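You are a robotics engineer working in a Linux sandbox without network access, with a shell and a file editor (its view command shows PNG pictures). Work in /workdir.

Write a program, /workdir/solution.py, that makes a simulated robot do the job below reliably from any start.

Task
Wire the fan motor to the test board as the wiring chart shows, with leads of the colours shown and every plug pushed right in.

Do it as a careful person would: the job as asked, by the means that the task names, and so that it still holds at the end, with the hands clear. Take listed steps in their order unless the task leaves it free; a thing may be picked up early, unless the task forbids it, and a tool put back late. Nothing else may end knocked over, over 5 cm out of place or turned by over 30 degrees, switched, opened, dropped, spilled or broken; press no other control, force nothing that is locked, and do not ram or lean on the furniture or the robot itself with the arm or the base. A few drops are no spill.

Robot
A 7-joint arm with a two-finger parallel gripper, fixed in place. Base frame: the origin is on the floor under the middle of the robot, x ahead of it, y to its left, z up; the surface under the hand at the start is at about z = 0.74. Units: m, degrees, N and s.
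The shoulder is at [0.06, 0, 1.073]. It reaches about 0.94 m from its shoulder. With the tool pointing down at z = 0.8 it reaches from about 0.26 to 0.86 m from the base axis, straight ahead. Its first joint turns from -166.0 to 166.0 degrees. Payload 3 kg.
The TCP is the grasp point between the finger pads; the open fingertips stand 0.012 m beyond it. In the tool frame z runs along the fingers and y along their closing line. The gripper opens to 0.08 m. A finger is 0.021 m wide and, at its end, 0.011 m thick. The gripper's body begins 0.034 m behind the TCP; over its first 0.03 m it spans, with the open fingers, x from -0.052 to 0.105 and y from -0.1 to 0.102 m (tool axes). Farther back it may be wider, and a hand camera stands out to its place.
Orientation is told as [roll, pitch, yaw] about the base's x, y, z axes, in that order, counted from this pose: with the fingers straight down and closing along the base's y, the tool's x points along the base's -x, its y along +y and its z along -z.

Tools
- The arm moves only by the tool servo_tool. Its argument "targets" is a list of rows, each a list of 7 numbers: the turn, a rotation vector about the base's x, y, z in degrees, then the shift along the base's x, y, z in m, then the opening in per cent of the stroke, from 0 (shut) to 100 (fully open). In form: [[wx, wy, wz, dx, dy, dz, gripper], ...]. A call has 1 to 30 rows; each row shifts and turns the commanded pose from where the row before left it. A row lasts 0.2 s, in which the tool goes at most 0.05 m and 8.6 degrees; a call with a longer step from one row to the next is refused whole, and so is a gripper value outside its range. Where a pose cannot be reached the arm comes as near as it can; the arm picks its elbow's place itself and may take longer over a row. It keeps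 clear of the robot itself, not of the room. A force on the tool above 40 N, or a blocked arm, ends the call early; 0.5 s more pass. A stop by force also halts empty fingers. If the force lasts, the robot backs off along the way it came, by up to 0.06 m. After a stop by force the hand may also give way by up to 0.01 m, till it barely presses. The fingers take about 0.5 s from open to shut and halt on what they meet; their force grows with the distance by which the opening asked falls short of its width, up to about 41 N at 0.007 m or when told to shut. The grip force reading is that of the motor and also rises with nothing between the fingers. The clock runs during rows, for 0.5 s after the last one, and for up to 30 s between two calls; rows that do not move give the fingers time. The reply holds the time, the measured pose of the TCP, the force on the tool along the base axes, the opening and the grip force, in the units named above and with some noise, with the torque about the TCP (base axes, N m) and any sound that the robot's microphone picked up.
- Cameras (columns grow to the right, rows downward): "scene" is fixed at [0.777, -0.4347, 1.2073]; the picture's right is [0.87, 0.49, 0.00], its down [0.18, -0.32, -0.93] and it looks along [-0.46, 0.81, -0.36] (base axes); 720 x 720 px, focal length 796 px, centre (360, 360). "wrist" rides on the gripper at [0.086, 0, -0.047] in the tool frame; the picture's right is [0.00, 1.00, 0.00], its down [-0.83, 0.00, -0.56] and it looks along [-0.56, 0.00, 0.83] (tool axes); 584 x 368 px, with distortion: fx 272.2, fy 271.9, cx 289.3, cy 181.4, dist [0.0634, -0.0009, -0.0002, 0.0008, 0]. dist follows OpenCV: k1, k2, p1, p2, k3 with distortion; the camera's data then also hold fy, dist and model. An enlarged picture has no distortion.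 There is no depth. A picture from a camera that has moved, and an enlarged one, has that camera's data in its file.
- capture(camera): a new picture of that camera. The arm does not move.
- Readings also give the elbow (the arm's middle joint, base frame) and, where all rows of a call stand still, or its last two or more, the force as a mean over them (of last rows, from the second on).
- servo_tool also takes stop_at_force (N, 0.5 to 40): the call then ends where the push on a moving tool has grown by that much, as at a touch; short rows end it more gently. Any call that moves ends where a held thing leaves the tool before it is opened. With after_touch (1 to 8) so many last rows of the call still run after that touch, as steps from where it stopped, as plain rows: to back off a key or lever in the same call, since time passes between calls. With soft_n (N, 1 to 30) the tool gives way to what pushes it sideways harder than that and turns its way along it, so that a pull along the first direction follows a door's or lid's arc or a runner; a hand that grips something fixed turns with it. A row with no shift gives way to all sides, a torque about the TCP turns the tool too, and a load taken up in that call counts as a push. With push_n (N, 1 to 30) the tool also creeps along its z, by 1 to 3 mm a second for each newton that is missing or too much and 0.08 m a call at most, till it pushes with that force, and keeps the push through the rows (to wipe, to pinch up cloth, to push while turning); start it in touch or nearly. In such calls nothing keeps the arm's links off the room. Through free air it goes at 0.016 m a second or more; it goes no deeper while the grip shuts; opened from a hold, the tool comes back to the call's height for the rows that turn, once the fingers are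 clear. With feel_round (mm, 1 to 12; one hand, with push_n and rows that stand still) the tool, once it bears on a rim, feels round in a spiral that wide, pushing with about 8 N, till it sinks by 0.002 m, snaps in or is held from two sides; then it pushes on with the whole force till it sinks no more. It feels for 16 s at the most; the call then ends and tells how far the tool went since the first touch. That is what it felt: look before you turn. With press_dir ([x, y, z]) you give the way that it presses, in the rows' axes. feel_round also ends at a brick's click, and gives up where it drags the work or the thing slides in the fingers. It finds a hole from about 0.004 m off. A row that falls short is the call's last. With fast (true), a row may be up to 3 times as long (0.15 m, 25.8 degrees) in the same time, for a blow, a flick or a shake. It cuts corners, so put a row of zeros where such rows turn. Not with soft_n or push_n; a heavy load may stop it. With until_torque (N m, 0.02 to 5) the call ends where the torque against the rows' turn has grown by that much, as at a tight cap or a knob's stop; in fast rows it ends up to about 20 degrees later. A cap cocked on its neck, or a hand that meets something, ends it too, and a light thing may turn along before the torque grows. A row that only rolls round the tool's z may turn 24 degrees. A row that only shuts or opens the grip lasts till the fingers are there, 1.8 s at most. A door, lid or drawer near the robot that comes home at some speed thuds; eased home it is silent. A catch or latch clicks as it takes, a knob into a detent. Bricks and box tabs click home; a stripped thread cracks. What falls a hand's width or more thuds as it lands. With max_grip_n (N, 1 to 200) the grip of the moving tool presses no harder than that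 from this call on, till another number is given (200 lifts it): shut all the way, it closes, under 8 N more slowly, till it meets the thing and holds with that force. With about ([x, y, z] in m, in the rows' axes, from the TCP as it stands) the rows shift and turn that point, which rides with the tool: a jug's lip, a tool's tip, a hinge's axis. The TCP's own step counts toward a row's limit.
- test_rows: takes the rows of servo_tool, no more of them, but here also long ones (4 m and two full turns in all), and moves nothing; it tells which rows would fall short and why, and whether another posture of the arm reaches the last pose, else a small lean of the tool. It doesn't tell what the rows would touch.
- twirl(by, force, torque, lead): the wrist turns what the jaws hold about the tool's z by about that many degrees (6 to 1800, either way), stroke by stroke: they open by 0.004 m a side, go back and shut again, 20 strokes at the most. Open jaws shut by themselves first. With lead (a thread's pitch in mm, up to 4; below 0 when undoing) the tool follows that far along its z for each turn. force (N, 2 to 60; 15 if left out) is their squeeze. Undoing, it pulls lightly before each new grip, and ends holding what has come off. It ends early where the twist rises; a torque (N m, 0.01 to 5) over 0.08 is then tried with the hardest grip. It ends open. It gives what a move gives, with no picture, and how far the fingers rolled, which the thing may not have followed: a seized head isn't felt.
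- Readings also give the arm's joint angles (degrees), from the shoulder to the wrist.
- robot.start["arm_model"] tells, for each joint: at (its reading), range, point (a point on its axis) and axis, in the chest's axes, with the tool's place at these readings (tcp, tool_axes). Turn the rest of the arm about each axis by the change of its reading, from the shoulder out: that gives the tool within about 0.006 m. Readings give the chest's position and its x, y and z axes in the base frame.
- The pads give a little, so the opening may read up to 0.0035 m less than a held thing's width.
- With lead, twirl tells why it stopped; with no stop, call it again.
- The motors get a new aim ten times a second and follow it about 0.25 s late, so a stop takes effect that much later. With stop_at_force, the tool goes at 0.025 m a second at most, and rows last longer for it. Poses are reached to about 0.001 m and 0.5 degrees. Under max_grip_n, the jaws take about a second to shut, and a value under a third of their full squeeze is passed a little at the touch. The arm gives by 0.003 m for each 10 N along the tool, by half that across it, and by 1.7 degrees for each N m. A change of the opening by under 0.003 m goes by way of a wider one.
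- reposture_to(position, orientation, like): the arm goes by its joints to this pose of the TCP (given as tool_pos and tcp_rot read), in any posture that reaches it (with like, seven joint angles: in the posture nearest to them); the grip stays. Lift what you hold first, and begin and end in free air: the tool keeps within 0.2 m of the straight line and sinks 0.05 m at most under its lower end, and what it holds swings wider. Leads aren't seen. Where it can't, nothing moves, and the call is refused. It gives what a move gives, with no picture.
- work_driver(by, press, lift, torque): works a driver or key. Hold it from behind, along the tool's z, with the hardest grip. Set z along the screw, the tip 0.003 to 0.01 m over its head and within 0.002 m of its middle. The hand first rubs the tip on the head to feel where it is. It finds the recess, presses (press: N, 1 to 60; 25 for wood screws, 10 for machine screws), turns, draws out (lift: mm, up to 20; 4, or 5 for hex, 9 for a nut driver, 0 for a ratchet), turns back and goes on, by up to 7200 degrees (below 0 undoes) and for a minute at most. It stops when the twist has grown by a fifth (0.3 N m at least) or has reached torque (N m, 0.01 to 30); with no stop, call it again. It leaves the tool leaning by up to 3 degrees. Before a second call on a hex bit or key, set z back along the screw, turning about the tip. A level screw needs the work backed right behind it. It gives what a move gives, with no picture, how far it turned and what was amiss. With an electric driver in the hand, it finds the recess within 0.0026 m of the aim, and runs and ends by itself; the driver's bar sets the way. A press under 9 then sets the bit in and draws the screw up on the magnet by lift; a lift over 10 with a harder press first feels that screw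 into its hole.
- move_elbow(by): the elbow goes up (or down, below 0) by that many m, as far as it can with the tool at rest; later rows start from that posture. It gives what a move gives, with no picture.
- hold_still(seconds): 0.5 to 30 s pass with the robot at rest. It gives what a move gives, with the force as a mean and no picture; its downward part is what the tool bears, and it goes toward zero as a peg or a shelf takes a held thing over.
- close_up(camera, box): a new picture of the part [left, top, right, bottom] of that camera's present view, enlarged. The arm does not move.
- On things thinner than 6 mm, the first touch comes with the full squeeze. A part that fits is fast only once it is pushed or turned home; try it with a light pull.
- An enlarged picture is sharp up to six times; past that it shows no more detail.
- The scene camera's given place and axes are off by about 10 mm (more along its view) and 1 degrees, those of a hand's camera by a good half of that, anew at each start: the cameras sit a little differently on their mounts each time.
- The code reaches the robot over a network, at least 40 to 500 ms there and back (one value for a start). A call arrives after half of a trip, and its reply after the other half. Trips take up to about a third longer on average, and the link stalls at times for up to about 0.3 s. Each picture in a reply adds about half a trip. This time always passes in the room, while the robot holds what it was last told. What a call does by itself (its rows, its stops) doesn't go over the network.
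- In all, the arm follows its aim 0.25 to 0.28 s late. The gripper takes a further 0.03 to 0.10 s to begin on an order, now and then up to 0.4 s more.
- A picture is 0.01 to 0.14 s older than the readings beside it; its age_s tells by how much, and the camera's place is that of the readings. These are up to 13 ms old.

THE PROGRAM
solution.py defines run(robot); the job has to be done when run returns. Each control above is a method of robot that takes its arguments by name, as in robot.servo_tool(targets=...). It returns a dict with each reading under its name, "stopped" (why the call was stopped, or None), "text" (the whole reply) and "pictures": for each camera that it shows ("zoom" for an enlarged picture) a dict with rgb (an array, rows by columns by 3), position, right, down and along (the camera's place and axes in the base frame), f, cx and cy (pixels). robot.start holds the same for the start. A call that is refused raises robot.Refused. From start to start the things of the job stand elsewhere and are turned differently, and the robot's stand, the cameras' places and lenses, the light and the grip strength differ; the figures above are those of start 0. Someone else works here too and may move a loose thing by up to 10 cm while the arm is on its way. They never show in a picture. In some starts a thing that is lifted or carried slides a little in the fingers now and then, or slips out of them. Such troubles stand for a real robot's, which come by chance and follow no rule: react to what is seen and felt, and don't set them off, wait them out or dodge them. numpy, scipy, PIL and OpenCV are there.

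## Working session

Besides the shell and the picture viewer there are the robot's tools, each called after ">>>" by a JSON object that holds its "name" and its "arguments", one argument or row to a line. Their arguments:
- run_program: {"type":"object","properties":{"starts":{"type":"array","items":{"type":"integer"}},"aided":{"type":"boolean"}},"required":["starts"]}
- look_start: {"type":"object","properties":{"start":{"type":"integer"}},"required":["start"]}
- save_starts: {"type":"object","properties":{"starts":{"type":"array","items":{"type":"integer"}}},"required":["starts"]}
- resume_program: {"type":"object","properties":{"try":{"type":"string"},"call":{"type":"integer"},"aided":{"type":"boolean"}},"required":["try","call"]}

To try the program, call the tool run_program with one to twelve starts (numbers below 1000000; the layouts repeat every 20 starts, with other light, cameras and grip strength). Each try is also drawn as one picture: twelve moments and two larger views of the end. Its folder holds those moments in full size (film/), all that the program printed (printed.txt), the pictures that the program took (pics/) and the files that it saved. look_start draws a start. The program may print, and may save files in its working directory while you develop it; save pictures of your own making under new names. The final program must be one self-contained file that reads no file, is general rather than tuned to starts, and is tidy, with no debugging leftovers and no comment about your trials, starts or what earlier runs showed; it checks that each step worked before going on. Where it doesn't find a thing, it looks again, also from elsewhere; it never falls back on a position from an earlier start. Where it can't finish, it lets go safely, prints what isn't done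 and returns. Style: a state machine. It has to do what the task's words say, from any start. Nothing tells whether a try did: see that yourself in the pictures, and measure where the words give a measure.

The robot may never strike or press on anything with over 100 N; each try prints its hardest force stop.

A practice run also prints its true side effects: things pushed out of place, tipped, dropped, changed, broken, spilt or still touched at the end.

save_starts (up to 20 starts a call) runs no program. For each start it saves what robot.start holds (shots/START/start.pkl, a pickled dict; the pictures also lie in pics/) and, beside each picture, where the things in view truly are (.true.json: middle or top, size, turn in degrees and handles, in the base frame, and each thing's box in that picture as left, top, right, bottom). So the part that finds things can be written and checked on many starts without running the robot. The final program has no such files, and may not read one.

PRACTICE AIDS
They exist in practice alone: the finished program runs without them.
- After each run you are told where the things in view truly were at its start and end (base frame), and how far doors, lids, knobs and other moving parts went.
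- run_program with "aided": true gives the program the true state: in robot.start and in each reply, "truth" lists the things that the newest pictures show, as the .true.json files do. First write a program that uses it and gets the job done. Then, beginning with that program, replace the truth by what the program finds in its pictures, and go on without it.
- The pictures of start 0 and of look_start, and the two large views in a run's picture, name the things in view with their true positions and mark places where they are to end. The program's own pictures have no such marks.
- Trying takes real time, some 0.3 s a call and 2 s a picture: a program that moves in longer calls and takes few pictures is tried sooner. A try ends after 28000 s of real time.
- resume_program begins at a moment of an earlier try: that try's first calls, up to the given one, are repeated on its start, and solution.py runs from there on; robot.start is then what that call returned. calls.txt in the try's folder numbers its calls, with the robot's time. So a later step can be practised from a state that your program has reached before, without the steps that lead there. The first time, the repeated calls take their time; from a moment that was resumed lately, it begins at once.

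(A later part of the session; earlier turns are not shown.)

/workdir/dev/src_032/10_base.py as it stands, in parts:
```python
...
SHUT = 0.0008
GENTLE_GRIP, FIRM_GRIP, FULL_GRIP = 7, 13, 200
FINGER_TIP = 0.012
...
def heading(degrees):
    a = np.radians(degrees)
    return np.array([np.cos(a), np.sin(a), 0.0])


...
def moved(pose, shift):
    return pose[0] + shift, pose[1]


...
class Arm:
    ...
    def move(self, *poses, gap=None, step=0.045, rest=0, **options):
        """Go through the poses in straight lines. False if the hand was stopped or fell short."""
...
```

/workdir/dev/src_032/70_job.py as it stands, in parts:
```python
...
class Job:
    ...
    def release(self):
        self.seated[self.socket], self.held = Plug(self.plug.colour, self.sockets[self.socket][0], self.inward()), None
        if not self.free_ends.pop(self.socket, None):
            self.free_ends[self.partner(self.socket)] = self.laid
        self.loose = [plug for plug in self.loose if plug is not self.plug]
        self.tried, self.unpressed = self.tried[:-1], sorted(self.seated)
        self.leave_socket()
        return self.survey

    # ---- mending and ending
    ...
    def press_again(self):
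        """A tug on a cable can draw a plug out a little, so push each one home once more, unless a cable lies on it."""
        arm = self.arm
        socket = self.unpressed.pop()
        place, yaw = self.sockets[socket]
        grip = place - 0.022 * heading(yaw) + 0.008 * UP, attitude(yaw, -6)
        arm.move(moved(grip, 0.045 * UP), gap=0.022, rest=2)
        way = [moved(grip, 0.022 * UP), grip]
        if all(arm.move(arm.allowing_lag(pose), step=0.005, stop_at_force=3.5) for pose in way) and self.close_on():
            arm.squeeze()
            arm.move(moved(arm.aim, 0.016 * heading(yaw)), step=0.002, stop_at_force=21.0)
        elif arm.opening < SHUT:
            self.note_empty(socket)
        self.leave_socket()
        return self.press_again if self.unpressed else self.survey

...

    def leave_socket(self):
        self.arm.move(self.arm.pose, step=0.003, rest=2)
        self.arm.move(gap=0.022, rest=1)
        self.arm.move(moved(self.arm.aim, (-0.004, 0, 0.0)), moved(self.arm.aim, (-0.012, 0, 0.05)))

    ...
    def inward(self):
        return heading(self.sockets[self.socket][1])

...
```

```bash
cd /workdir; cp dev/final_034.py solution.py; cat $(ls -d runs/036*)/printed.txt
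```

```text
[(200, 21.1, 0.0111)]
[(7, 8.2, 0.0113), (200, 21.2, 0.0111)]
[(7, 8.4, 0.0118), (13, 13.0, 0.0113), (200, 13.1, 0.0113), (200, 13.3, 0.0113)]
[(7, 8.0, 0.0116), (10, 9.8, 0.0115), (200, 21.2, 0.0112)]
[(7, 8.4, 0.0114), (11, 9.7, 0.0113), (200, 21.4, 0.0111)]
[(7, 7.9, 0.0115), (12, 9.6, 0.0114), (200, 21.0, 0.0109)]
[(7, 8.0, 0.0118), (13, 13.3, 0.0114), (7, 6.9, 0.0115), (200, 20.4, 0.0111)]
[(7, 8.2, 0.0115), (13, 12.7, 0.0111), (3, 3.5, 0.0118), (200, 20.9, 0.011)]
[(7, 8.5, 0.0115), (200, 21.1, 0.0108)]
0.559:765.1 0.720:765.1
0.559:765.1 0.720:765.1 x 748.5 F 3.5 0.0108 21.1  
0.559:765.1 0.720:765.1 x 748.4 F 3.6 0.0107 21.4  
0.559:765.1 0.720:765.1 x 748.3 F 6.0 0.0107 21.4  
0.559:765.1 0.720:765.1 x 748.3 F 6.0 0.0107 21.0  
0.559:765.1 0.720:765.1 x 748.0 F 6.9 0.0107 21.1  
0.559:765.1 0.720:765.1 x 748.0 F 6.9 0.0107 21.3  
0.559:765.1 0.720:765.1 x 746.3 F 6.5 0.0107 21.2  
0.559:765.1 0.720:765.1 x 746.3 F 6.3 0.0107 21.2  
0.559:765.1 0.720:765.1 x 746.3 F 6.4 0.0107 20.8  
0.559:765.1 0.720:765.1 x 745.9 F 6.8 0.0107 20.6  
0.559:765.1 0.720:765.1 x 743.7 F 4.7 0.0107 21.2  
0.559:765.1 0.720:765.1 x 743.7 F 3.4 0.0107 20.4  
0.559:765.1 0.720:765.1 x 741.5 F 2.2 0.0107 21.1  
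0.559:765.1 0.720:765.1 x 740.8 F 2.3 0.0107 21.3  
0.559:765.1 0.720:765.1 x 740.8 F 2.3 0.0107 20.7  
0.559:765.1 0.720:765.1 x 740.0 F 2.0 0.0107 21.3  
0.559:765.1 0.720:765.1 x 740.0 F 2.2 0.0107 21.4  
0.559:765.1 0.720:765.1 x 740.3 F -1.7 0.0107 21.5  
0.559:765.1 0.720:765.1 x 740.3 F -1.8 0.0107 21.4  
0.559:765.1 0.720:765.1 x 741.0 F -2.1 0.0107 21.1  
0.559:765.1 0.720:765.1 x 741.0 F -2.1 0.0107 21.2  
0.559:765.1 0.720:765.1 x 741.6 F -2.4 0.0107 21.7  
0.559:765.1 0.720:765.1 x 742.0 F -3.2 0.0107 21.2  
0.559:765.1 0.720:765.1 x 742.9 F -5.1 0.0107 21.0  
0.559:765.1 0.720:765.1 x 743.4 F -6.3 0.0107 21.0  
0.559:765.1 0.720:765.1 x 743.8 F -7.3 0.0107 21.3  
0.559:765.1 0.720:765.1 x 743.9 F -7.6 0.0107 21.0  
0.559:765.1 0.720:765.1 x 745.1 F -7.2 0.0107 21.0  
0.559:765.1 0.720:765.1 x 745.1 F -6.8 0.0107 21.1  
0.559:765.1 0.720:765.1 x 745.4 F -7.0 0.0107 21.0  
0.559:765.1 0.720:765.1 x 746.1 F -7.0 0.0107 20.8  
0.559:765.1 0.720:765.1 x 746.5 F -6.9 0.0107 21.1  
```

```bash
cat > /workdir/solution.py <<'E'
import numpy as np
Z = [0, 0, 0, 0, 0, 0]
def line(r):
    p = np.array(r["tool_pos"]); f = np.array(r.get("mean force") or r["force"])
    return "%.1f/%.0f%s" % ((p[0] + p[1]) * 707.1 - 748, (f[0] + f[1]) * .7071, "<" + str(r["heard"]) + ">" if r.get("heard") else "")


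def run(robot):
    def go(mm, n=1, g=0, **k):
        d = mm * 0.001 * .7071 / n
        return robot.servo_tool(targets=[[0, 0, 0, d, d, 0, g]] * n + [Z + [g]] * 2, **k)
    def regrip():
        robot.servo_tool(targets=[Z + [27.5]], max_grip_n=200)
        return robot.servo_tool(targets=[Z + [0]] * 2, max_grip_n=200)
    print("grip", line(regrip()))
    print("press", [line(go(1)) for _ in range(5)])
    print("pull", [line(go(-1)) for _ in range(21)])
    print("in", [line(go(1)) for _ in range(10)])
    print("in", [line(go(.5)) for _ in range(22)])
    print("pull", [line(go(-1)) for _ in range(11)])
    print("in", [line(go(.5)) for _ in range(22)])
    print("open", line(robot.servo_tool(targets=[Z + [27.5]], max_grip_n=200)))
E
```

```text
(no output)
```

>>> {"name": "resume_program", "arguments": {
  "try": "034_start2016",
  "call": 644
}}

```text
start 2016: the program ran to its end; ended at 1358 s after 94 calls; force stops 0; side effects: none; picture: runs/037_start2016/film.png
truly, at the start (base frame, m): red test lead middle [0.204, 0.576, 0.742]; red plug middle [0.266, 0.694, 0.746], turned -37.0 degrees; red plug middle [0.298, 0.67, 0.746], turned -37.0 degrees; yellow test lead middle [0.27, 0.487, 0.742]; yellow plug middle [0.319, 0.61, 0.746], turned -27.0 degrees; yellow plug middle [0.354, 0.59, 0.746], turned -30.0 degrees; red test lead middle [0.362, 0.474, 0.742]; red plug middle [0.438, 0.583, 0.746], turned -41.0 degrees; red plug middle [0.467, 0.554, 0.746], turned -51.0 degrees; black test lead middle [0.417, 0.433, 0.742]; black plug middle [0.496, 0.54, 0.746], turned -45.0 degrees; black plug middle [0.524, 0.512, 0.746], turned -45.0 degrees; red test lead middle [0.447, 0.328, 0.742]; red plug middle [0.518,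 0.439, 0.746], turned -40.0 degrees; red plug middle [0.549, 0.413, 0.746], turned -40.0 degrees; yellow test lead middle [0.432, 0.234, 0.741]
truly, at the end (base frame, m): red test lead middle [0.306, 0.59, 0.755]; red plug middle [0.454, 0.627, 0.785], turned 135.0 degrees; red plug middle [0.343, 0.716, 0.749], turned 124.0 degrees; yellow test lead middle [0.568, 0.361, 0.761]; yellow plug middle [0.72, 0.362, 0.785], turned 135.0 degrees; yellow plug middle [0.559, 0.523, 0.785], turned -45.0 degrees; red test lead middle [0.379, 0.53, 0.754]; red plug middle [0.429, 0.654, 0.785], turned -45.0 degrees; red plug middle [0.507, 0.575, 0.785], turned -45.0 degrees; black test lead middle [0.501, 0.412, 0.763]; black plug middle [0.642, 0.441, 0.785], turned -45.0 degrees; black plug middle [0.533, 0.549, 0.785], turned 135.0 degrees; red test lead middle [0.501, 0.432, 0.773]; red plug middle [0.668, 0.415, 0.785], turned 135.0 degrees; red plug middle [0.481, 0.601, 0.785], turned -45.0 degrees; yellow test lead middle [0.557, 0.358, 0.761]
grip -0.2/0
press ['-0.1/-6', '-0.1/-8', '-0.0/-11', '-0.0/-15', '0.0/-15']
pull ['0.0/-16', '0.0/-11', '-0.0/-8', '-0.0/-8', '-0.0/-3', '-0.0/-1', '-0.0/4', '-0.4/6', '-0.4/6', '-1.8/7', '-2.9/7', '-2.9/7', '-5.5/4', '-7.2/2', '-8.4/2', '-9.6/2', '-10.5/2', '-12.8/0<pop>', '-13.5/-1', '-14.2/-0', '-15.4/-0']
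in ['-14.3/0', '-13.5/-0', '-12.5/-1', '-11.7/-2', '-11.1/-3', '-9.2/-2', '-8.4/-2', '-7.6/-2', '-6.7/-3', '-6.4/-3']
in ['-5.5/-5', '-5.5/-5', '-5.5/-5', '-4.8/-7', '-4.4/-8', '-3.0/-7', '-3.0/-7', '-2.5/-7', '-2.5/-7', '-1.4/-5<snap>', '-1.2/-6', '-0.2/-7', '-0.2/-7', '-0.2/-7', '-0.2/-12', '-0.2/-11', '-0.2/-15', '-0.2/-15', '-0.1/-16', '-0.1/-19', '0.3/-23', '0.3/-23']
pull ['0.3/-23', '0.3/-20', '0.2/-16', '0.2/-12', '0.2/-7', '0.1/-4', '0.1/1', '0.0/4', '-0.5/7', '-1.0/7', '-1.9/6']
in ['-1.9/6', '-1.9/3', '-1.9/1', '-2.0/-1', '-1.9/-5', '-1.9/-4', '-1.7/-6', '-1.7/-7', '-0.4/-6', '-0.4/-6', '0.4/-7', '0.4/-7', '0.4/-10', '0.5/-14', '0.5/-13', '0.5/-15', '0.5/-18', '0.5/-18', '0.6/-21', '0.7/-22', '1.0/-23', '1.1/-24']
open 0.9/0
```

```bash
cd /workdir; cp dev/final_034.py solution.py
```

```text
(no output)
```

```bash
cd /workdir; python3 - <<'E'
import re
p='src/10_base.py';s=open(p).read()
s=s.replace("GENTLE_GRIP, FIRM_GRIP, FULL_GRIP = 7, 13, 200","GENTLE_GRIP, FIRM_GRIP, FULL_GRIP = 7, 11, 200")
open(p,'w').write(s)
p='src/70_job.py';s=open(p).read()
s=s.replace("""        self.tried, self.unpressed = self.tried[:-1], sorted(self.seated)
        self.leave_socket()
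""","""        self.tried, self.unpressed = self.tried[:-1], sorted(self.seated)
        self.nudge(self.inward())
        self.leave_socket()
""")
s=s.replace("""            arm.move(moved(arm.aim, 0.016 * heading(yaw)), step=0.002, stop_at_force=21.0)
""","""            arm.move(moved(arm.aim, 0.016 * heading(yaw)), step=0.002, stop_at_force=21.0)
            self.nudge(heading(yaw))
""")
s=s.replace("""    def leave_socket(self):
""","""    def nudge(self, direction):
        \"\"\"The hand gives way after a stop by force, and the plug may come with it; so end with a short plain push.\"\"\"
        self.arm.move(moved(self.arm.pose, 0.005 * direction), step=0.002, rest=2)

    def leave_socket(self):
""")
open(p,'w').write(s)
E
diff <(cat src/*.py) dev/final_034.py; cat src/*.py | awk 'length>120'; cat src/*.py dev/hook.py > solution.py; python3 -m py_compile solution.py && echo ok
```

```text
35c35
< GENTLE_GRIP, FIRM_GRIP, FULL_GRIP = 7, 11, 200
---
> GENTLE_GRIP, FIRM_GRIP, FULL_GRIP = 7, 13, 200
1338d1337
<         self.nudge(self.inward())
1393d1391
<             self.nudge(heading(yaw))
1469,1472d1466
< 
<     def nudge(self, direction):
<         """The hand gives way after a stop by force, and the plug may come with it; so end with a short plain push."""
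<         self.arm.move(moved(self.arm.pose, 0.005 * direction), step=0.002, rest=2)
ok
```

>>> {"name": "run_program", "arguments": {
  "starts": [2016,1092,1010,2007,2008,2010,2015,3006,2009,2017,2006,2018]
}}

```text
start 2016: the program ran to its end; ended at 1492 s after 812 calls; force stops 0; side effects: none; picture: runs/038_start2016/film.png
truly, at the start (base frame, m): red test lead middle [0.204, 0.576, 0.742]; red plug middle [0.266, 0.694, 0.746], turned -37.0 degrees; red plug middle [0.298, 0.67, 0.746], turned -37.0 degrees; yellow test lead middle [0.27, 0.487, 0.742]; yellow plug middle [0.319, 0.61, 0.746], turned -27.0 degrees; yellow plug middle [0.354, 0.59, 0.746], turned -30.0 degrees; red test lead middle [0.362, 0.474, 0.742]; red plug middle [0.438, 0.583, 0.746], turned -41.0 degrees; red plug middle [0.467, 0.554, 0.746], turned -51.0 degrees; black test lead middle [0.417, 0.433, 0.742]; black plug middle [0.496, 0.54, 0.746], turned -45.0 degrees; black plug middle [0.524, 0.512, 0.746], turned -45.0 degrees; red test lead middle [0.447, 0.328, 0.742]; red plug middle [0.518, 0.439, 0.746], turned -40.0 degrees; red plug middle [0.549, 0.413, 0.746], turned -40.0 degrees; yellow test lead middle [0.432, 0.234, 0.741]
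truly, at the end (base frame, m): red test lead middle [0.319, 0.592, 0.764]; red plug middle [0.455, 0.628, 0.785], turned 135.0 degrees; red plug middle [0.35, 0.732, 0.785], turned -45.0 degrees; yellow test lead middle [0.568, 0.361, 0.76]; yellow plug middle [0.72, 0.362, 0.785], turned 136.0 degrees; yellow plug middle [0.56, 0.523, 0.785], turned -45.0 degrees; red test lead middle [0.38, 0.529, 0.754]; red plug middle [0.429, 0.654, 0.785], turned -45.0 degrees; red plug middle [0.507, 0.575, 0.785], turned -45.0 degrees; black test lead middle [0.498, 0.417, 0.762]; black plug middle [0.642, 0.441, 0.785], turned -45.0 degrees; black plug middle [0.534, 0.549, 0.785], turned 135.0 degrees; red test lead middle [0.502, 0.435, 0.77]; red plug middle [0.668, 0.415, 0.785], turned 165.0 degrees; red plug middle [0.481, 0.601, 0.785], turned -45.0 degrees; yellow test lead middle [0.559, 0.358, 0.761]

start 1092: the program ran to its end; ended at 1740 s after 908 calls; force stops 0; side effects: none; picture: runs/038_start1092/film.png
truly, at the start (base frame, m): red test lead middle [0.207, 0.348, 0.744]; red plug middle [0.221, 0.481, 0.746], turned -16.0 degrees; red plug middle [0.26, 0.469, 0.746], turned -18.0 degrees; yellow test lead middle [0.216, 0.355, 0.743]; yellow plug middle [0.317, 0.44, 0.746], turned -54.0 degrees; yellow plug middle [0.339, 0.406, 0.746], turned -59.0 degrees; red test lead middle [0.296, 0.298, 0.742]; red plug middle [0.388, 0.394, 0.746], turned -53.0 degrees; red plug middle [0.412, 0.362, 0.746], turned -53.0 degrees; black test lead middle [0.364, 0.196, 0.742]; black plug middle [0.425, 0.313, 0.746], turned -36.0 degrees; black plug middle [0.458, 0.29, 0.746], turned -36.0 degrees; red test lead middle [0.44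, 0.166, 0.742]; red plug middle [0.508, 0.281, 0.746], turned -37.0 degrees; red plug middle [0.539, 0.254, 0.746], turned -39.0 degrees; yellow test lead middle [0.498, 0.135, 0.742]
truly, at the end (base frame, m): red test lead middle [0.265, 0.433, 0.762]; red plug middle [0.367, 0.503, 0.785], turned 136.0 degrees; red plug middle [0.341, 0.529, 0.785], turned -45.0 degrees; yellow test lead middle [0.521, 0.186, 0.766]; yellow plug middle [0.524, 0.346, 0.785], turned -45.0 degrees; yellow plug middle [0.685, 0.185, 0.785], turned -45.0 degrees; red test lead middle [0.343, 0.352, 0.755]; red plug middle [0.393, 0.477, 0.785], turned -45.0 degrees; red plug middle [0.472, 0.398, 0.785], turned -45.0 degrees; black test lead middle [0.466, 0.238, 0.759]; black plug middle [0.606, 0.264, 0.785], turned -45.0 degrees; black plug middle [0.498, 0.372, 0.785], turned 134.0 degrees; red test lead middle [0.276, 0.424, 0.769]; red plug middle [0.42, 0.451, 0.785], turned -45.0 degrees; red plug middle [0.315, 0.555, 0.785], turned 134.0 degrees; yellow test lead middle [0.52, 0.191, 0.759]

start 1010: the program ran to its end; ended at 1711 s after 882 calls; force stops 0; side effects: none; picture: runs/038_start1010/film.png
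truly, at the start (base frame, m): red test lead middle [0.085, 0.626, 0.75]; red plug middle [0.184, 0.711, 0.746], turned -59.0 degrees; red plug middle [0.204, 0.676, 0.746], turned -59.0 degrees; yellow test lead middle [0.157, 0.501, 0.742]; yellow plug middle [0.254, 0.592, 0.746], turned -55.0 degrees; yellow plug middle [0.277, 0.559, 0.746], turned -55.0 degrees; red test lead middle [0.209, 0.435, 0.742]; red plug middle [0.308, 0.523, 0.746], turned -57.0 degrees; red plug middle [0.329, 0.49, 0.746], turned -57.0 degrees; black test lead middle [0.29, 0.401, 0.742]; black plug middle [0.389, 0.489, 0.746], turned -57.0 degrees; black plug middle [0.411, 0.455, 0.746], turned -57.0 degrees; red test lead middle [0.329, 0.279, 0.742]; red plug middle [0.4, 0.392, 0.746], turned -41.0 degrees; red plug middle [0.43, 0.365, 0.746], turned -41.0 degrees; yellow test lead middle [0.382, 0.213, 0.742]
truly, at the end (base frame, m): red test lead middle [0.22, 0.563, 0.769]; red plug middle [0.349, 0.592, 0.785], turned 136.0 degrees; red plug middle [0.244, 0.697, 0.785], turned -45.0 degrees; yellow test lead middle [0.449, 0.329, 0.761]; yellow plug middle [0.454, 0.487, 0.785], turned -45.0 degrees; yellow plug middle [0.614, 0.327, 0.785], turned -45.0 degrees; red test lead middle [0.396, 0.402, 0.757]; red plug middle [0.562, 0.379, 0.785], turned -45.0 degrees; red plug middle [0.375, 0.566, 0.785], turned 136.0 degrees; black test lead middle [0.41, 0.361, 0.759]; black plug middle [0.428, 0.514, 0.785], turned -45.0 degrees; black plug middle [0.536, 0.405, 0.785], turned -45.0 degrees; red test lead middle [0.182, 0.587, 0.755]; red plug middle [0.271, 0.67, 0.785], turned -45.0 degrees; red plug middle [0.297, 0.644, 0.785], turned -45.0 degrees; yellow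 test lead middle [0.448, 0.336, 0.76]

start 2007: the program ran to its end; ended at 1611 s after 840 calls; force stops 0; side effects: none; picture: runs/038_start2007/film.png
truly, at the start (base frame, m): red test lead middle [0.189, 0.433, 0.742]; red plug middle [0.277, 0.533, 0.746], turned -50.0 degrees; red plug middle [0.302, 0.502, 0.746], turned -50.0 degrees; yellow test lead middle [0.264, 0.351, 0.742]; yellow plug middle [0.323, 0.47, 0.746], turned -35.0 degrees; yellow plug middle [0.356, 0.447, 0.746], turned -35.0 degrees; red test lead middle [0.273, 0.277, 0.742]; red plug middle [0.347, 0.386, 0.746], turned -43.0 degrees; red plug middle [0.377, 0.359, 0.746], turned -43.0 degrees; black test lead middle [0.359, 0.208, 0.742]; black plug middle [0.418, 0.327, 0.746], turned -35.0 degrees; black plug middle [0.451, 0.304, 0.746], turned -35.0 degrees; red test lead middle [0.455, 0.18, 0.742]; red plug middle [0.519, 0.296, 0.746], turned -38.0 degrees; red plug middle [0.55, 0.271, 0.746], turned -38.0 degrees; yellow test lead middle [0.43, 0.095, 0.743]
truly, at the end (base frame, m): red test lead middle [0.283, 0.415, 0.756]; red plug middle [0.341, 0.529, 0.785], turned -45.0 degrees; red plug middle [0.367, 0.503, 0.785], turned -45.0 degrees; yellow test lead middle [0.531, 0.184, 0.758]; yellow plug middle [0.685, 0.185, 0.785], turned 135.0 degrees; yellow plug middle [0.524, 0.346, 0.785], turned -45.0 degrees; red test lead middle [0.463, 0.255, 0.762]; red plug middle [0.446, 0.425, 0.785], turned -45.0 degrees; red plug middle [0.632, 0.238, 0.785], turned -45.0 degrees; black test lead middle [0.468, 0.23, 0.758]; black plug middle [0.498, 0.372, 0.785], turned -45.0 degrees; black plug middle [0.606, 0.264, 0.785], turned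 -45.0 degrees; red test lead middle [0.281, 0.416, 0.759]; red plug middle [0.315, 0.555, 0.785], turned -45.0 degrees; red plug middle [0.42, 0.451, 0.785], turned -45.0 degrees; yellow test lead middle [0.513, 0.187, 0.758]

start 2008: the program ran to its end; ended at 1527 s after 820 calls; force stops 0; side effects: none; picture: runs/038_start2008/film.png
truly, at the start (base frame, m): red test lead middle [0.254, 0.54, 0.742]; red plug middle [0.358, 0.622, 0.746], turned -61.0 degrees; red plug middle [0.378, 0.587, 0.746], turned -61.0 degrees; yellow test lead middle [0.332, 0.46, 0.742]; yellow plug middle [0.433, 0.547, 0.746], turned -58.0 degrees; yellow plug middle [0.454, 0.513, 0.746], turned -58.0 degrees; red test lead middle [0.431, 0.383, 0.742]; red plug middle [0.494, 0.498, 0.746], turned -36.0 degrees; red plug middle [0.527, 0.475, 0.746], turned -36.0 degrees; black test lead middle [0.462, 0.325, 0.742]; black plug middle [0.543, 0.431, 0.746], turned -47.0 degrees; black plug middle [0.571, 0.401, 0.746], turned -47.0 degrees; red test lead middle [0.555, 0.295, 0.742]; red plug middle [0.631, 0.404, 0.746], turned -43.0 degrees; red plug middle [0.66, 0.376, 0.746], turned -44.0 degrees; yellow test lead middle [0.546, 0.16, 0.742]
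truly, at the end (base frame, m): red test lead middle [0.374, 0.534, 0.764]; red plug middle [0.473, 0.609, 0.785], turned 135.0 degrees; red plug middle [0.447, 0.635, 0.785], turned -45.0 degrees; yellow test lead middle [0.621, 0.297, 0.764]; yellow plug middle [0.63, 0.452, 0.785], turned -44.0 degrees; yellow plug middle [0.791, 0.292, 0.785], turned -45.0 degrees; red test lead middle [0.451, 0.457, 0.755]; red plug middle [0.5, 0.583, 0.785], turned -45.0 degrees; red plug middle [0.578, 0.504, 0.785], turned -45.0 degrees; black test lead middle [0.575, 0.339, 0.758]; black plug middle [0.712, 0.37, 0.785], turned 135.0 degrees; black plug middle [0.604, 0.478, 0.785], turned -45.0 degrees; red test lead middle [0.382, 0.531, 0.767]; red plug middle [0.526, 0.557, 0.785], turned -45.0 degrees; red plug middle [0.421, 0.661, 0.785], turned 135.0 degrees; yellow test lead middle [0.623, 0.288, 0.756]

start 2010: the program ran to its end; ended at 1502 s after 815 calls; force stops 0; side effects: none; picture: runs/038_start2010/film.png
truly, at the start (base frame, m): red test lead middle [0.085, 0.626, 0.75]; red plug middle [0.183, 0.711, 0.746], turned -59.0 degrees; red plug middle [0.204, 0.676, 0.746], turned -59.0 degrees; yellow test lead middle [0.157, 0.501, 0.742]; yellow plug middle [0.254, 0.592, 0.746], turned -55.0 degrees; yellow plug middle [0.276, 0.559, 0.746], turned -55.0 degrees; red test lead middle [0.208, 0.435, 0.742]; red plug middle [0.308, 0.523, 0.746], turned -57.0 degrees; red plug middle [0.329, 0.49, 0.746], turned -57.0 degrees; black test lead middle [0.289, 0.401, 0.742]; black plug middle [0.389, 0.489, 0.746], turned -57.0 degrees; black plug middle [0.411, 0.455, 0.746], turned -57.0 degrees; red test lead middle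 [0.329, 0.279, 0.742]; red plug middle [0.399, 0.392, 0.746], turned -41.0 degrees; red plug middle [0.43, 0.366, 0.746], turned -41.0 degrees; yellow test lead middle [0.382, 0.213, 0.742]
truly, at the end (base frame, m): red test lead middle [0.212, 0.557, 0.766]; red plug middle [0.244, 0.697, 0.785], turned -45.0 degrees; red plug middle [0.349, 0.592, 0.785], turned -45.0 degrees; yellow test lead middle [0.443, 0.335, 0.772]; yellow plug middle [0.454, 0.487, 0.785], turned -45.0 degrees; yellow plug middle [0.614, 0.327, 0.785], turned -45.0 degrees; red test lead middle [0.271, 0.494, 0.757]; red plug middle [0.323, 0.618, 0.785], turned -45.0 degrees; red plug middle [0.401, 0.54, 0.785], turned -45.0 degrees; black test lead middle [0.391, 0.382, 0.761]; black plug middle [0.536, 0.406, 0.785], turned -45.0 degrees; black plug middle [0.427, 0.514, 0.785], turned 135.0 degrees; red test lead middle [0.19, 0.577, 0.765]; red plug middle [0.297, 0.645, 0.785], turned -45.0 degrees; red plug middle [0.27, 0.671, 0.785], turned 135.0 degrees; yellow test lead middle [0.443, 0.351, 0.766]

start 2015: the program ran to its end; ended at 1521 s after 860 calls; force stops 0; side effects: none; picture: runs/038_start2015/film.png
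truly, at the start (base frame, m): red test lead middle [0.347, 0.133, 0.742]; red plug middle [0.47, 0.182, 0.746], turned -77.0 degrees; red plug middle [0.479, 0.143, 0.746], turned -77.0 degrees; yellow test lead middle [0.324, 0.058, 0.742]; yellow plug middle [0.455, 0.076, 0.746], turned -91.0 degrees; yellow plug middle [0.455, 0.036, 0.746], turned -91.0 degrees; red test lead middle [0.395, 0.006, 0.742]; red plug middle [0.527, 0.017, 0.746], turned -94.0 degrees; red plug middle [0.524, -0.023, 0.746], turned -94.0 degrees; black test lead middle [0.335, -0.083, 0.742]; black plug middle [0.468, -0.075, 0.746], turned -95.0 degrees; black plug middle [0.464, -0.115, 0.746], turned -95.0 degrees; red test lead middle [0.313, -0.15, 0.742]; red plug middle [0.445, -0.163, 0.746], turned -104.0 degrees; red plug middle [0.435, -0.202, 0.746], turned -104.0 degrees; yellow test lead middle [0.396, -0.251, 0.742]
truly, at the end (base frame, m): red test lead middle [0.445, 0.098, 0.766]; red plug middle [0.565, 0.022, 0.785], turned -90.0 degrees; red plug middle [0.565, 0.17, 0.785], turned 90.0 degrees; yellow test lead middle [0.456, -0.244, 0.777]; yellow plug middle [0.565, -0.353, 0.785], turned 90.0 degrees; yellow plug middle [0.565, -0.126, 0.785], turned -90.0 degrees; red test lead middle [0.459, -0.146, 0.76]; red plug middle [0.565, -0.015, 0.785], turned -90.0 degrees; red plug middle [0.565, -0.279, 0.785], turned -90.0 degrees; black test lead middle [0.447, -0.164, 0.761]; black plug middle [0.565, -0.242, 0.785], turned -90.0 degrees; black plug middle [0.565, -0.089, 0.785], turned 90.0 degrees; red test lead middle [0.441, 0.106, 0.757]; red plug middle [0.565, 0.133, 0.785], turned -90.0 degrees; red plug middle [0.565, 0.096, 0.785], turned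 -90.0 degrees; yellow test lead middle [0.448, -0.219, 0.775]

start 3006: the program ran to its end; ended at 2070 s after 1130 calls; force stops 1, the hardest at 40 N; side effects: none; picture: runs/038_start3006/film.png
truly, at the start (base frame, m): red test lead middle [0.238, 0.35, 0.742]; red plug middle [0.299, 0.468, 0.746], turned -36.0 degrees; red plug middle [0.331, 0.444, 0.746], turned -36.0 degrees; yellow test lead middle [0.312, 0.336, 0.742]; yellow plug middle [0.391, 0.442, 0.746], turned -45.0 degrees; yellow plug middle [0.419, 0.414, 0.746], turned -45.0 degrees; red test lead middle [0.407, 0.262, 0.742]; red plug middle [0.445, 0.389, 0.746], turned -25.0 degrees; red plug middle [0.482, 0.372, 0.746], turned -29.0 degrees; black test lead middle [0.453, 0.199, 0.744]; black plug middle [0.513, 0.31, 0.746], turned 160.0 degrees; black plug middle [0.545, 0.295, 0.746], turned 137.0 degrees; red test lead middle [0.449, 0.164, 0.742]; red plug middle [0.543, 0.257, 0.746], turned -54.0 degrees; red plug middle [0.566, 0.225, 0.746], turned -54.0 degrees; yellow test lead middle [0.522, 0.061, 0.742]
truly, at the end (base frame, m): red test lead middle [0.345, 0.419, 0.757]; red plug middle [0.412, 0.529, 0.785], turned -44.0 degrees; red plug middle [0.438, 0.503, 0.785], turned -44.0 degrees; yellow test lead middle [0.607, 0.175, 0.763]; yellow plug middle [0.595, 0.346, 0.785], turned -52.0 degrees; yellow plug middle [0.756, 0.185, 0.785], turned -45.0 degrees; red test lead middle [0.535, 0.252, 0.76]; red plug middle [0.517, 0.424, 0.785], turned -44.0 degrees; red plug middle [0.703, 0.238, 0.785], turned -45.0 degrees; black test lead middle [0.584, 0.259, 0.77]; black plug middle [0.569, 0.372, 0.785], turned -43.0 degrees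; black plug middle [0.677, 0.264, 0.785], turned 136.0 degrees; red test lead middle [0.424, 0.348, 0.762]; red plug middle [0.543, 0.398, 0.785], turned 136.0 degrees; red plug middle [0.464, 0.477, 0.785], turned -45.0 degrees; yellow test lead middle [0.592, 0.177, 0.756]

start 2009: the program ran to its end; ended at 1590 s after 835 calls; force stops 0; side effects: none; picture: runs/038_start2009/film.png
truly, at the start (base frame, m): red test lead middle [0.259, 0.241, 0.742]; red plug middle [0.329, 0.353, 0.746], turned -41.0 degrees; red plug middle [0.36, 0.327, 0.746], turned -41.0 degrees; yellow test lead middle [0.276, 0.35, 0.742]; yellow plug middle [0.322, 0.474, 0.746], turned -28.0 degrees; yellow plug middle [0.357, 0.455, 0.746], turned -29.0 degrees; red test lead middle [0.365, 0.258, 0.742]; red plug middle [0.411, 0.383, 0.746], turned -29.0 degrees; red plug middle [0.446, 0.364, 0.746], turned -29.0 degrees; black test lead middle [0.418, 0.153, 0.743]; black plug middle [0.464, 0.282, 0.746], turned -26.0 degrees; black plug middle [0.491, 0.257, 0.746], turned -26.0 degrees; red test lead middle [0.456, 0.14, 0.743]; red plug middle [0.539, 0.236, 0.746], turned -47.0 degrees; red plug middle [0.57, 0.215, 0.746], turned -51.0 degrees; yellow test lead middle [0.404, 0.069, 0.743]
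truly, at the end (base frame, m): red test lead middle [0.295, 0.4, 0.756]; red plug middle [0.377, 0.494, 0.785], turned -45.0 degrees; red plug middle [0.403, 0.468, 0.785], turned -45.0 degrees; yellow test lead middle [0.562, 0.162, 0.765]; yellow plug middle [0.694, 0.176, 0.785], turned 136.0 degrees; yellow plug middle [0.586, 0.284, 0.785], turned -45.0 degrees; red test lead middle [0.379, 0.319, 0.766]; red plug middle [0.507, 0.363, 0.785], turned -45.0 degrees; red plug middle [0.429, 0.441, 0.785], turned 135.0 degrees; black test lead middle [0.504, 0.195, 0.754]; black plug middle [0.534, 0.337, 0.785], turned -45.0 degrees; black plug middle [0.642, 0.228, 0.785], turned -45.0 degrees; red test lead middle [0.502, 0.216, 0.761]; red plug middle [0.481, 0.389, 0.785], turned -45.0 degrees; red plug middle [0.668, 0.202, 0.785], turned -45.0 degrees; yellow test lead middle [0.559, 0.155, 0.758]

start 2017: the program ran to its end; ended at 1391 s after 822 calls; force stops 0; side effects: none; picture: runs/038_start2017/film.png
truly, at the start (base frame, m): red test lead middle [0.339, 0.141, 0.743]; red plug middle [0.47, 0.163, 0.746], turned -89.0 degrees; red plug middle [0.47, 0.123, 0.746], turned -89.0 degrees; yellow test lead middle [0.417, 0.112, 0.752]; yellow plug middle [0.541, 0.135, 0.746], turned -79.0 degrees; yellow plug middle [0.548, 0.096, 0.746], turned -79.0 degrees; red test lead middle [0.418, 0.046, 0.742]; red plug middle [0.55, 0.058, 0.746], turned -93.0 degrees; red plug middle [0.547, 0.018, 0.746], turned -93.0 degrees; black test lead middle [0.429, -0.016, 0.742]; black plug middle [0.562, -0.014, 0.746], turned -98.0 degrees; black plug middle [0.556, -0.054, 0.746], turned -98.0 degrees; red test lead middle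 [0.441, -0.107, 0.742]; red plug middle [0.573, -0.102, 0.746], turned -97.0 degrees; red plug middle [0.569, -0.142, 0.746], turned -97.0 degrees; yellow test lead middle [0.387, -0.189, 0.742]
truly, at the end (base frame, m): red test lead middle [0.496, 0.171, 0.758]; red plug middle [0.615, 0.146, 0.785], turned -90.0 degrees; red plug middle [0.616, 0.183, 0.785], turned 79.0 degrees; yellow test lead middle [0.51, -0.184, 0.775]; yellow plug middle [0.615, -0.303, 0.785], turned -90.0 degrees; yellow plug middle [0.615, -0.076, 0.785], turned 38.0 degrees; red test lead middle [0.508, -0.099, 0.763]; red plug middle [0.615, 0.035, 0.785], turned -90.0 degrees; red plug middle [0.615, -0.229, 0.785], turned -90.0 degrees; black test lead middle [0.494, -0.119, 0.757]; black plug middle [0.615, -0.039, 0.785], turned -90.0 degrees; black plug middle [0.616, -0.192, 0.785], turned -90.0 degrees; red test lead middle [0.496, 0.151, 0.763]; red plug middle [0.615, 0.072, 0.785], turned -90.0 degrees; red plug middle [0.615, 0.22, 0.785], turned 89.0 degrees; yellow test lead middle [0.517, -0.155, 0.761]

start 2006: the program ran to its end; ended at 2144 s after 1036 calls; force stops 0; side effects: none; picture: runs/038_start2006/film.png
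truly, at the start (base frame, m): red test lead middle [0.238, 0.35, 0.742]; red plug middle [0.299, 0.468, 0.746], turned -36.0 degrees; red plug middle [0.331, 0.444, 0.746], turned -36.0 degrees; yellow test lead middle [0.312, 0.336, 0.742]; yellow plug middle [0.391, 0.442, 0.746], turned -45.0 degrees; yellow plug middle [0.419, 0.414, 0.746], turned -45.0 degrees; red test lead middle [0.407, 0.262, 0.742]; red plug middle [0.445, 0.389, 0.746], turned -25.0 degrees; red plug middle [0.482, 0.372, 0.746], turned -29.0 degrees; black test lead middle [0.453, 0.199, 0.744]; black plug middle [0.513, 0.31, 0.746], turned 160.0 degrees; black plug middle [0.545, 0.295, 0.746], turned 137.0 degrees; red test lead middle [0.449, 0.164, 0.742]; red plug middle [0.543, 0.257, 0.746], turned -54.0 degrees; red plug middle [0.566, 0.225, 0.746], turned -54.0 degrees; yellow test lead middle [0.522, 0.061, 0.742]
truly, at the end (base frame, m): red test lead middle [0.346, 0.419, 0.757]; red plug middle [0.412, 0.529, 0.785], turned -45.0 degrees; red plug middle [0.438, 0.503, 0.785], turned -45.0 degrees; yellow test lead middle [0.59, 0.196, 0.769]; yellow plug middle [0.756, 0.186, 0.785], turned -41.0 degrees; yellow plug middle [0.595, 0.346, 0.785], turned 134.0 degrees; red test lead middle [0.53, 0.259, 0.762]; red plug middle [0.517, 0.425, 0.785], turned -45.0 degrees; red plug middle [0.703, 0.238, 0.785], turned -45.0 degrees; black test lead middle [0.542, 0.235, 0.772]; black plug middle [0.569, 0.372, 0.785], turned -84.0 degrees; black plug middle [0.677, 0.264, 0.785], turned 135.0 degrees; red test lead middle [0.423, 0.349, 0.762]; red plug middle [0.543, 0.398, 0.785], turned 135.0 degrees; red plug middle [0.464, 0.477, 0.785], turned -45.0 degrees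; yellow test lead middle [0.587, 0.183, 0.756]

start 2018: the program ran to its end; ended at 1908 s after 1033 calls; force stops 0; side effects: none; picture: runs/038_start2018/film.png
truly, at the start (base frame, m): red test lead middle [0.194, 0.45, 0.742]; red plug middle [0.287, 0.545, 0.746], turned -53.0 degrees; red plug middle [0.311, 0.513, 0.746], turned -53.0 degrees; yellow test lead middle [0.278, 0.421, 0.742]; yellow plug middle [0.379, 0.507, 0.746], turned -58.0 degrees; yellow plug middle [0.4, 0.473, 0.746], turned -58.0 degrees; red test lead middle [0.316, 0.321, 0.744]; red plug middle [0.4, 0.424, 0.746], turned -51.0 degrees; red plug middle [0.427, 0.393, 0.746], turned -46.0 degrees; black test lead middle [0.372, 0.326, 0.743]; black plug middle [0.494, 0.385, 0.746], turned -73.0 degrees; black plug middle [0.501, 0.345, 0.746], turned -70.0 degrees; red test lead middle [0.466, 0.181, 0.742]; red plug middle [0.527, 0.299, 0.746], turned -36.0 degrees; red plug middle [0.56, 0.275, 0.746], turned -36.0 degrees; yellow test lead middle [0.52, 0.118, 0.743]
truly, at the end (base frame, m): red test lead middle [0.299, 0.471, 0.761]; red plug middle [0.403, 0.538, 0.785], turned 24.0 degrees; red plug middle [0.377, 0.564, 0.785], turned -45.0 degrees; yellow test lead middle [0.551, 0.22, 0.756]; yellow plug middle [0.586, 0.355, 0.785], turned -45.0 degrees; yellow plug middle [0.694, 0.247, 0.785], turned -45.0 degrees; red test lead middle [0.311, 0.459, 0.756]; red plug middle [0.35, 0.591, 0.785], turned -45.0 degrees; red plug middle [0.455, 0.486, 0.785], turned -45.0 degrees; black test lead middle [0.507, 0.263, 0.761]; black plug middle [0.642, 0.299, 0.785], turned -44.0 degrees; black plug middle [0.534, 0.407, 0.785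], turned 135.0 degrees; red test lead middle [0.392, 0.378, 0.765]; red plug middle [0.507, 0.434, 0.785], turned 135.0 degrees; red plug middle [0.429, 0.512, 0.785], turned -45.0 degrees; yellow test lead middle [0.568, 0.215, 0.756]
```

```bash
cd /workdir; python3 - <<'E'
import glob,re
import numpy as np
num=lambda s:np.array(list(map(float,s.split())))
def P(l):
    m=re.match(r'\s+t\d+ p \[(.*?)\] aim-p \[(.*?)\] \[(.*?)\] F \[(.*?)\] op (\S+) (\S+)(.*)',l)
    return dict(p=num(m[1]),F=num(m[4]),op=float(m[5]),g=float(m[6]),rest=m[7])
for f in sorted(glob.glob('runs/038*/log.txt')):
    blocks=re.split(r'(?m)^== ',open(f).read());R=[];Q=[]
    for b in blocks:
        L=[P(l) for l in b.split('\n') if l.startswith('   t')]
        if re.match(r'\d+ press_again',b) and len(L)==11:
            R.append((L[5]['g'],L[6]['p'][0]-L[5]['p'][0],L[7]['p'][0]-L[6]['p'][0],L[7]['F'][0],L[8]['F'][0],L[8]['p'][0]-L[7]['p'][0]))
        elif re.match(r'\d+ press_again',b):print('  odd',len(L))
        if re.match(r'\d+ release',b):Q.append((L[0]['F'][0],L[1]['F'][0],L[1]['p'][0]-L[0]['p'][0],L[0]['g']))
    R=np.array(R);Q=np.array(Q)
    S=lambda a:'%.1f..%.1f'%(a.min(),a.max())
    print(f.split('/')[1][9:],len(R),'grip',S(R[:,0]),'push',S(R[:,1]),'nudge',S(R[:,2]),'F',S(R[:,3]),'relaxF',S(R[:,4]),'d',S(R[:,5]),'| release F',S(Q[:,0]),'relaxF',S(Q[:,1]),'d',S(Q[:,2]),'g',S(Q[:,3]))
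E
python3 dev/sm.py -b runs/038* | grep -E '####|\||END|aside' | sed 's/ends \[[^]]*\]//; s/entry \[[^]]*\]//; s/UNWIND \[[^]]*\] \[[^|]*/UNW/g' | grep -v '^END 14' | cut -c1-220; grep -B14 -A10 HARD runs/038_start3006/log.txt | cut -c1-180; cd dev; python3 endcmp.py /workdir/runs/038_*
```

```text
1010 14 grip 38.6..43.3 push 0.0..0.5 nudge 0.0..0.4 F -22.4..-12.0 relaxF -6.4..2.8 d -0.2..0.1 | release F -22.6..-6.3 relaxF -8.5..7.0 d -0.3..0.0 g 38.0..43.4
1092 14 grip 21.3..22.4 push -0.4..0.3 nudge -0.1..0.5 F -19.8..-18.0 relaxF -8.6..-3.0 d -0.2..0.3 | release F -19.3..-13.1 relaxF -4.2..-0.8 d -0.1..0.0 g 21.4..22.4
2006 14 grip 26.6..27.4 push 0.0..0.4 nudge 0.0..0.2 F -18.8..-13.4 relaxF -5.5..-1.3 d -0.1..0.0 | release F -20.2..-14.4 relaxF -4.8..-1.5 d -0.1..0.1 g 26.5..27.6
2007 14 grip 29.5..30.4 push 0.0..0.5 nudge 0.0..0.2 F -16.7..-14.8 relaxF -3.7..-0.6 d -0.1..0.1 | release F -18.4..-14.4 relaxF -4.4..0.3 d -0.2..0.0 g 29.5..30.5
2008 14 grip 31.2..35.2 push -0.1..0.2 nudge 0.0..0.6 F -22.6..-14.8 relaxF -8.4..0.2 d -0.1..0.3 | release F -22.7..-16.9 relaxF -8.1..-1.1 d -0.1..0.1 g 31.4..35.3
2009 14 grip 32.5..33.6 push 0.0..0.4 nudge -0.2..0.2 F -20.7..-13.6 relaxF -6.2..0.8 d -0.1..0.0 | release F -18.9..-13.4 relaxF -5.8..-0.2 d -0.1..0.1 g 28.7..33.3
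2010 14 grip 30.2..34.7 push -0.1..0.8 nudge -0.1..0.3 F -21.2..-12.9 relaxF -6.1..2.1 d -0.1..0.1 | release F -20.8..-14.6 relaxF -6.2..0.4 d -0.1..0.0 g 30.3..34.3
2015 14 grip 32.8..36.6 push 0.0..1.5 nudge 0.0..0.3 F -17.7..-12.2 relaxF -4.4..2.2 d -0.1..0.1 | release F -18.6..-8.7 relaxF -8.3..4.1 d -0.1..0.1 g 31.8..36.4
2016 14 grip 20.6..21.5 push 0.0..0.7 nudge 0.1..0.3 F -21.4..-15.8 relaxF -7.0..0.7 d -0.1..0.0 | release F -21.7..-15.1 relaxF -7.0..-0.8 d -0.1..0.0 g 20.4..21.4
2017 14 grip 29.7..30.7 push 0.0..0.4 nudge 0.0..0.3 F -19.3..-12.6 relaxF -7.5..0.9 d -0.3..0.2 | release F -19.4..-14.0 relaxF -6.9..2.8 d -0.1..0.0 g 29.7..30.6
2018 14 grip 28.6..29.5 push 0.0..0.2 nudge -0.1..0.5 F -19.1..-12.4 relaxF -4.4..3.6 d -0.1..0.2 | release F -20.6..-16.2 relaxF -6.3..-0.0 d -0.1..0.1 g 27.8..29.6
3006 14 grip 37.9..43.4 push 0.0..0.2 nudge -0.2..0.4 F -19.3..-13.6 relaxF -6.3..2.4 d -0.2..0.2 | release F -21.7..-15.9 relaxF -5.9..-0.8 d -0.1..0.0 g 37.8..43.7
##### runs/038_start1010 == 159 withdraw t=1705 real=1662 17
43  black [-58 -249 6] yaw -11 -> (8, 11) cost 0.00 gap 0.024 [0 -6 -11] [-60.8 -248 14.5]  | is no longer where it was.
46  black [-67 -287 6] yaw -13 -> (8, 11) cost 0.00 gap 0.024 [0 -6 -13] [-70.8 -286.7 14.5]  | is no longer where it was.
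##### runs/038_start1092 == 153 withdraw t=1733 real=1706 15
91  black [-139 -251 6] yaw 56 -> (8, 11) cost 0.15 gap 0.024 [0 -6 56] [-140.7 -253.6 14.5]   F d0.0S d0.2S | UNW
##### runs/038_start2006 == 181 withdraw t=2136 real=2123 20
100  black [-84 -297 6] yaw 25 -> (8, 11) cost 3.27 gap 0.027 [0 -19 33] [-94.2 -303.1 18.9]  plug in 0.7 | not down round the lead.
104  black [-83 -297 6] yaw 26 -> (8, 11) cost 3.72 gap 0.016 [0 -6 30] [-120.4 -316.2 13.6]  lay aside 3.18
110  yellow [-91 -83 6] yaw 0 -> (9, 14) cost 3.38 gap 0.016 [0 -6 -2] [-148.4 -84 13.6]  lay aside 3.3
135  black [-137 -431 6] yaw -11 -> (8, 11) cost 5.10 gap 0.009 [0 -6 66] [-160.4 -300.7 36 ]  lay aside 4.26
141  black [-152 -316 6] yaw -127 -> (8, 11) cost 3.28 gap 0.024 [0 -6 53] [-152.3 -316.3 14.5]  lay aside 2.5
##### runs/038_start2007 == 153 withdraw t=1605 real=1640 15
##### runs/038_start2008 == 153 withdraw t=1521 real=1539 15
##### runs/038_start2009 == 153 withdraw t=1584 real=1588 15
##### runs/038_start2010 == 153 withdraw t=1496 real=1495 15
##### runs/038_start2015 == 159 withdraw t=1516 real=1557 16
62  red [-55 -193 6] yaw -4 -> (6, 12) cost 0.00 gap 0.024 [0 -6 -4] [-58.3 -192.7 14.5]   land 12 [-116. -298.    6.] 12 d-5.9 d-0.4S | UNW
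119  red [-109 11 6] yaw 13 -> (1, 5) cost 3.42 gap 0.016 [0 -6 13] [-180.9 -4.3 13.6]  lay aside 3.42
##### runs/038_start2016 == 153 withdraw t=1487 real=1507 15
##### runs/038_start2017 == 153 withdraw t=1386 real=1485 15
##### runs/038_start2018 == 186 withdraw t=1902 real=1918 21
5  black [-80 -278 6] yaw -24 -> (8, 11) cost 0.01 gap 0.024 [0 -6 -24] [-83.3 -276.7 14.5]  | heard thud | slipped from the fingers.
87  black [-110 -208 6] yaw -59 -> (8, 11) cost 5.00 gap 0.012 [0 -6 -59] [-178.9 -88.7 13.6]  lay aside 3.9 | did not close on what they should.
92  black [-110 -207 6] yaw -59 -> (8, 11) cost 3.97 gap 0.019 [0 -6 -58] [-147.5 -143 13.6]  lay aside 3.42
136  black [-136 -253 6] yaw 11 -> (8, 11) cost 3.30 gap 0.016 [0 -6 9] [-192.1 -264.1 13.6]  lay aside 3.3
142  black [-138 -171 8] yaw 9 -> (8, 11) cost 3.31 gap 0.017 [0 1 9] [-126.8 -169 14.8]  lay aside 2.7 | not down round the lead.
146  black [-138 -171 9] yaw 13 -> (8, 11) cost 3.18 gap 0.016 [0 -6 4] [-178.4 -178.8 20.2]  lay aside 3.18
##### runs/038_start3006 == 185 withdraw t=2064 real=2124 21
100  black [-84 -299 7] yaw 24 -> (8, 11) cost 2.70 gap 0.024 [0 -19 24] [-94.8 -304.4 18.9]  plug in 0.7 | not down round the lead.
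104  black [-83 -299 7] yaw 24 -> (8, 11) cost 3.45 gap 0.016 [0 -11 34] [-121.5 -318.7 14.4]  lay aside 3.18 | HARD 8: the force on the tool passed its limit at 40 N (the reading
110  black [-157 -405 6] yaw 1 -> (8, 11) cost 3.79 gap 0.027 [0 -6 17] [-147.2 -405.5 14.5]  lay aside 2.7 | not down round the lead.
114  yellow [-90 -83 6] yaw 1 -> (9, 14) cost 3.41 gap 0.016 [0 -6 1] [-148.2 -82.6 13.6]  lay aside 3.3
139  black [-153 -407 6] yaw -4 -> (8, 11) cost 4.60 gap 0.020 [0 -6 -4] [-142.6 -407.6 14.5]  lay aside 4.300000000000
155  black [-144 -348 6] yaw -118 -> (8, 11) cost 3.38 gap 0.016 [0 -6 60] [-124.6 -312.7 13.6]  lay aside 3.18 | UNW
   t960 p [ -92.4 -304.   150.9] aim-p [-1.7  0.  -0.9] [  0.1 -18.8  24. ] F [ 0.3 -1.1  0.4] op 0.0239 0.1  
   t961 p [ -91.  -303.2  152.1] aim-p [-1.4 -0.8 -1.2] [  0.  -18.8  24. ] F [-0.4 -0.8 -0.3] op 0.0239 0.0  
   t964 p [ -91.3 -302.7  190.3] aim-p [-1.1 -1.3 -0.3] [  0.  -18.8  24. ] F [0.1 0.1 0. ] op 0.0239 0.0  
== 103 survey t=964 real=1028
    b0.81(-85,-279,6;50) b0.72(-83,-299,6;23) y0.59(-90,-83,6;0) y0.40(-89,-123,6;0)
== 104 choose t=999 real=1065
    black [ -83. -299.    7.] yaw 24 -> (8, 11) cost 3.45 gap 0.016 [  0. -11.  34.] [-121.5 -318.7   14.4] entry [1. 1. 7.] lay aside 3.18
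== 105 approach t=999 real=1072
   t1015 p [-119.1 -316.8  104. ] aim-p [-1.1 -1.1  1. ] [  0.1 -10.9  33.8] F [0.1 0.5 0.2] op 0.08 0.1  
== 106 reach t=1015 real=1078
   t1016 p [-119.9 -316.8   77.3] aim-p [-0.3 -1.   0.7] [  0.  -10.9  33.8] F [ 0.3 -0.2 -0.4] op 0.0 33.4  
   t1019 p [-119.4 -318.    24.1] aim-p [-1.1 -0.8 -1.5] [  0.  -10.9  33.8] F [ 0.1 -0.2  0.5] op 0.0 32.8  
   t1020 p [-122.5 -319.8   22.1] aim-p [-1.3 -0.5 -1.8] [  0.  -10.9  33.8] F [ 0.3 -0.3 -0.1] op 0.0 33.0  
   t1021 p [-122.4 -319.7   22.1] aim-p [-1.4 -0.5 -1.8] [  0.  -10.9  33.8] F [ 0.1 -0.1  0.2] op 0.0162 0.1  
!! HARD 8: the force on the tool passed its limit at 40 N (the readings a
   t1024 p [-121.7 -318.7   14.2] aim-p [0. 0. 0.] [  0.  -10.9  33.8] F [-0.4  0.2  0.9] op 0.0162 0.1  stopped in row 8: the force on the tool passed its limit at 40 N (the 
   t1025 p [-122.  -318.5   14.2] aim-p [0. 0. 0.] [  0.  -10.9  34.3] F [-0.1  0.3 -0.8] op 0.0162 0.0  stopped in row 2: the force on the tool changed by as much as was aske
== 107 take t=1025 real=1085
   t1027 p [-122.  -318.6   14.3] aim-p [-0.1  0.1 -0.1] [  0.  -10.9  34.2] F [ 0.2 -0.1 -0.1] op 0.0032 8.7  
   t1028 p [-122.  -318.6   14.3] aim-p [-0.1  0.1 -0.1] [  0.  -10.9  34.2] F [0.2 0.1 0.2] op 0.0032 8.8  
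   t1030 p [-122.4 -318.7   34. ] aim-p [0.4 0.1 0.2] [  0.  -10.9  34.2] F [-0.5  0.1 -0.1] op 0.0032 8.5  
   t1031 p [-122.2 -318.2   33.8] aim-p [ 0.2 -0.4  0.4] [  0.  -10.9  34.2] F [ 0.2  0.1 -0. ] op 0.0029 43.1  
== 108 put_down t=1031 real=1093
   t1035 p [-122.4 -318.9  105.7] aim-p [ 0.4  0.4 -0.2] [  0.  -10.9  34.2] F [ 0.2  0.2 -0.5] op 0.0029 43.2  
   t1040 p [-188.7 -407.6  104.8] aim-p [-0.5 -0.6  0.3] [ 0.  -0.2 -0.3] F [ 1.  -0.  -1.1] op 0.0029 43.4  
start1010   0.2   0.8   0.1   0.1  -0.1   0.3   0.5   0.0   0.3  -0.1   0.4   0.4   0.6   0.0
start1092  -0.3  -0.3  -0.2  -0.3  -0.2  -0.2   0.1  -0.1   0.1  -0.3  -0.2  -0.4   0.1   0.2
start2006   0.0  -0.1  -0.1  -0.1   0.2  -0.2   0.2   0.1   0.2  -0.1   0.1   0.1   0.2   0.1
start2007   0.2   0.1   0.3  -0.1  -0.1  -0.3   0.1   0.4  -0.1  -0.1  -0.2   0.1   0.2  -0.2
start2008   0.2  -0.2   0.5   0.1  -0.3  -0.1  -0.4  -0.3  -0.2  -0.2  -0.1   0.0  -0.7   0.1
start2009  -0.2  -0.2   0.2   0.1  -0.3   0.0   0.0   0.1  -0.2   0.1  -0.1   0.1  -0.1   0.1
start2010   0.2   0.4   0.2   0.3   0.1   0.1   0.2   0.2   0.1   0.2   0.1   0.4   0.2   0.1
start2015   0.1   1.8   0.6   0.5   0.4   0.3   0.2   0.2   0.2   0.3   0.2   0.2   0.1   0.0
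start2016  -0.2   0.2  -0.1  -0.1  -0.3  -0.2  -0.2   0.0   0.0   0.1   0.1  -0.1  -0.1  -0.2
start2017  -0.5   0.0  -0.2  -0.4   0.0  -0.1  -0.1   0.3   0.2   0.1   0.5   0.3   0.1   0.2
start2018   0.3   0.2   0.2   0.2   0.1   0.4   0.3   0.1   0.2   0.1   0.1   0.1   0.3   0.2
start3006   0.1  -0.1  -0.4  -0.1   0.0  -0.1  -0.2   0.2  -0.1  -0.1   0.1   0.2   0.0   0.4
```

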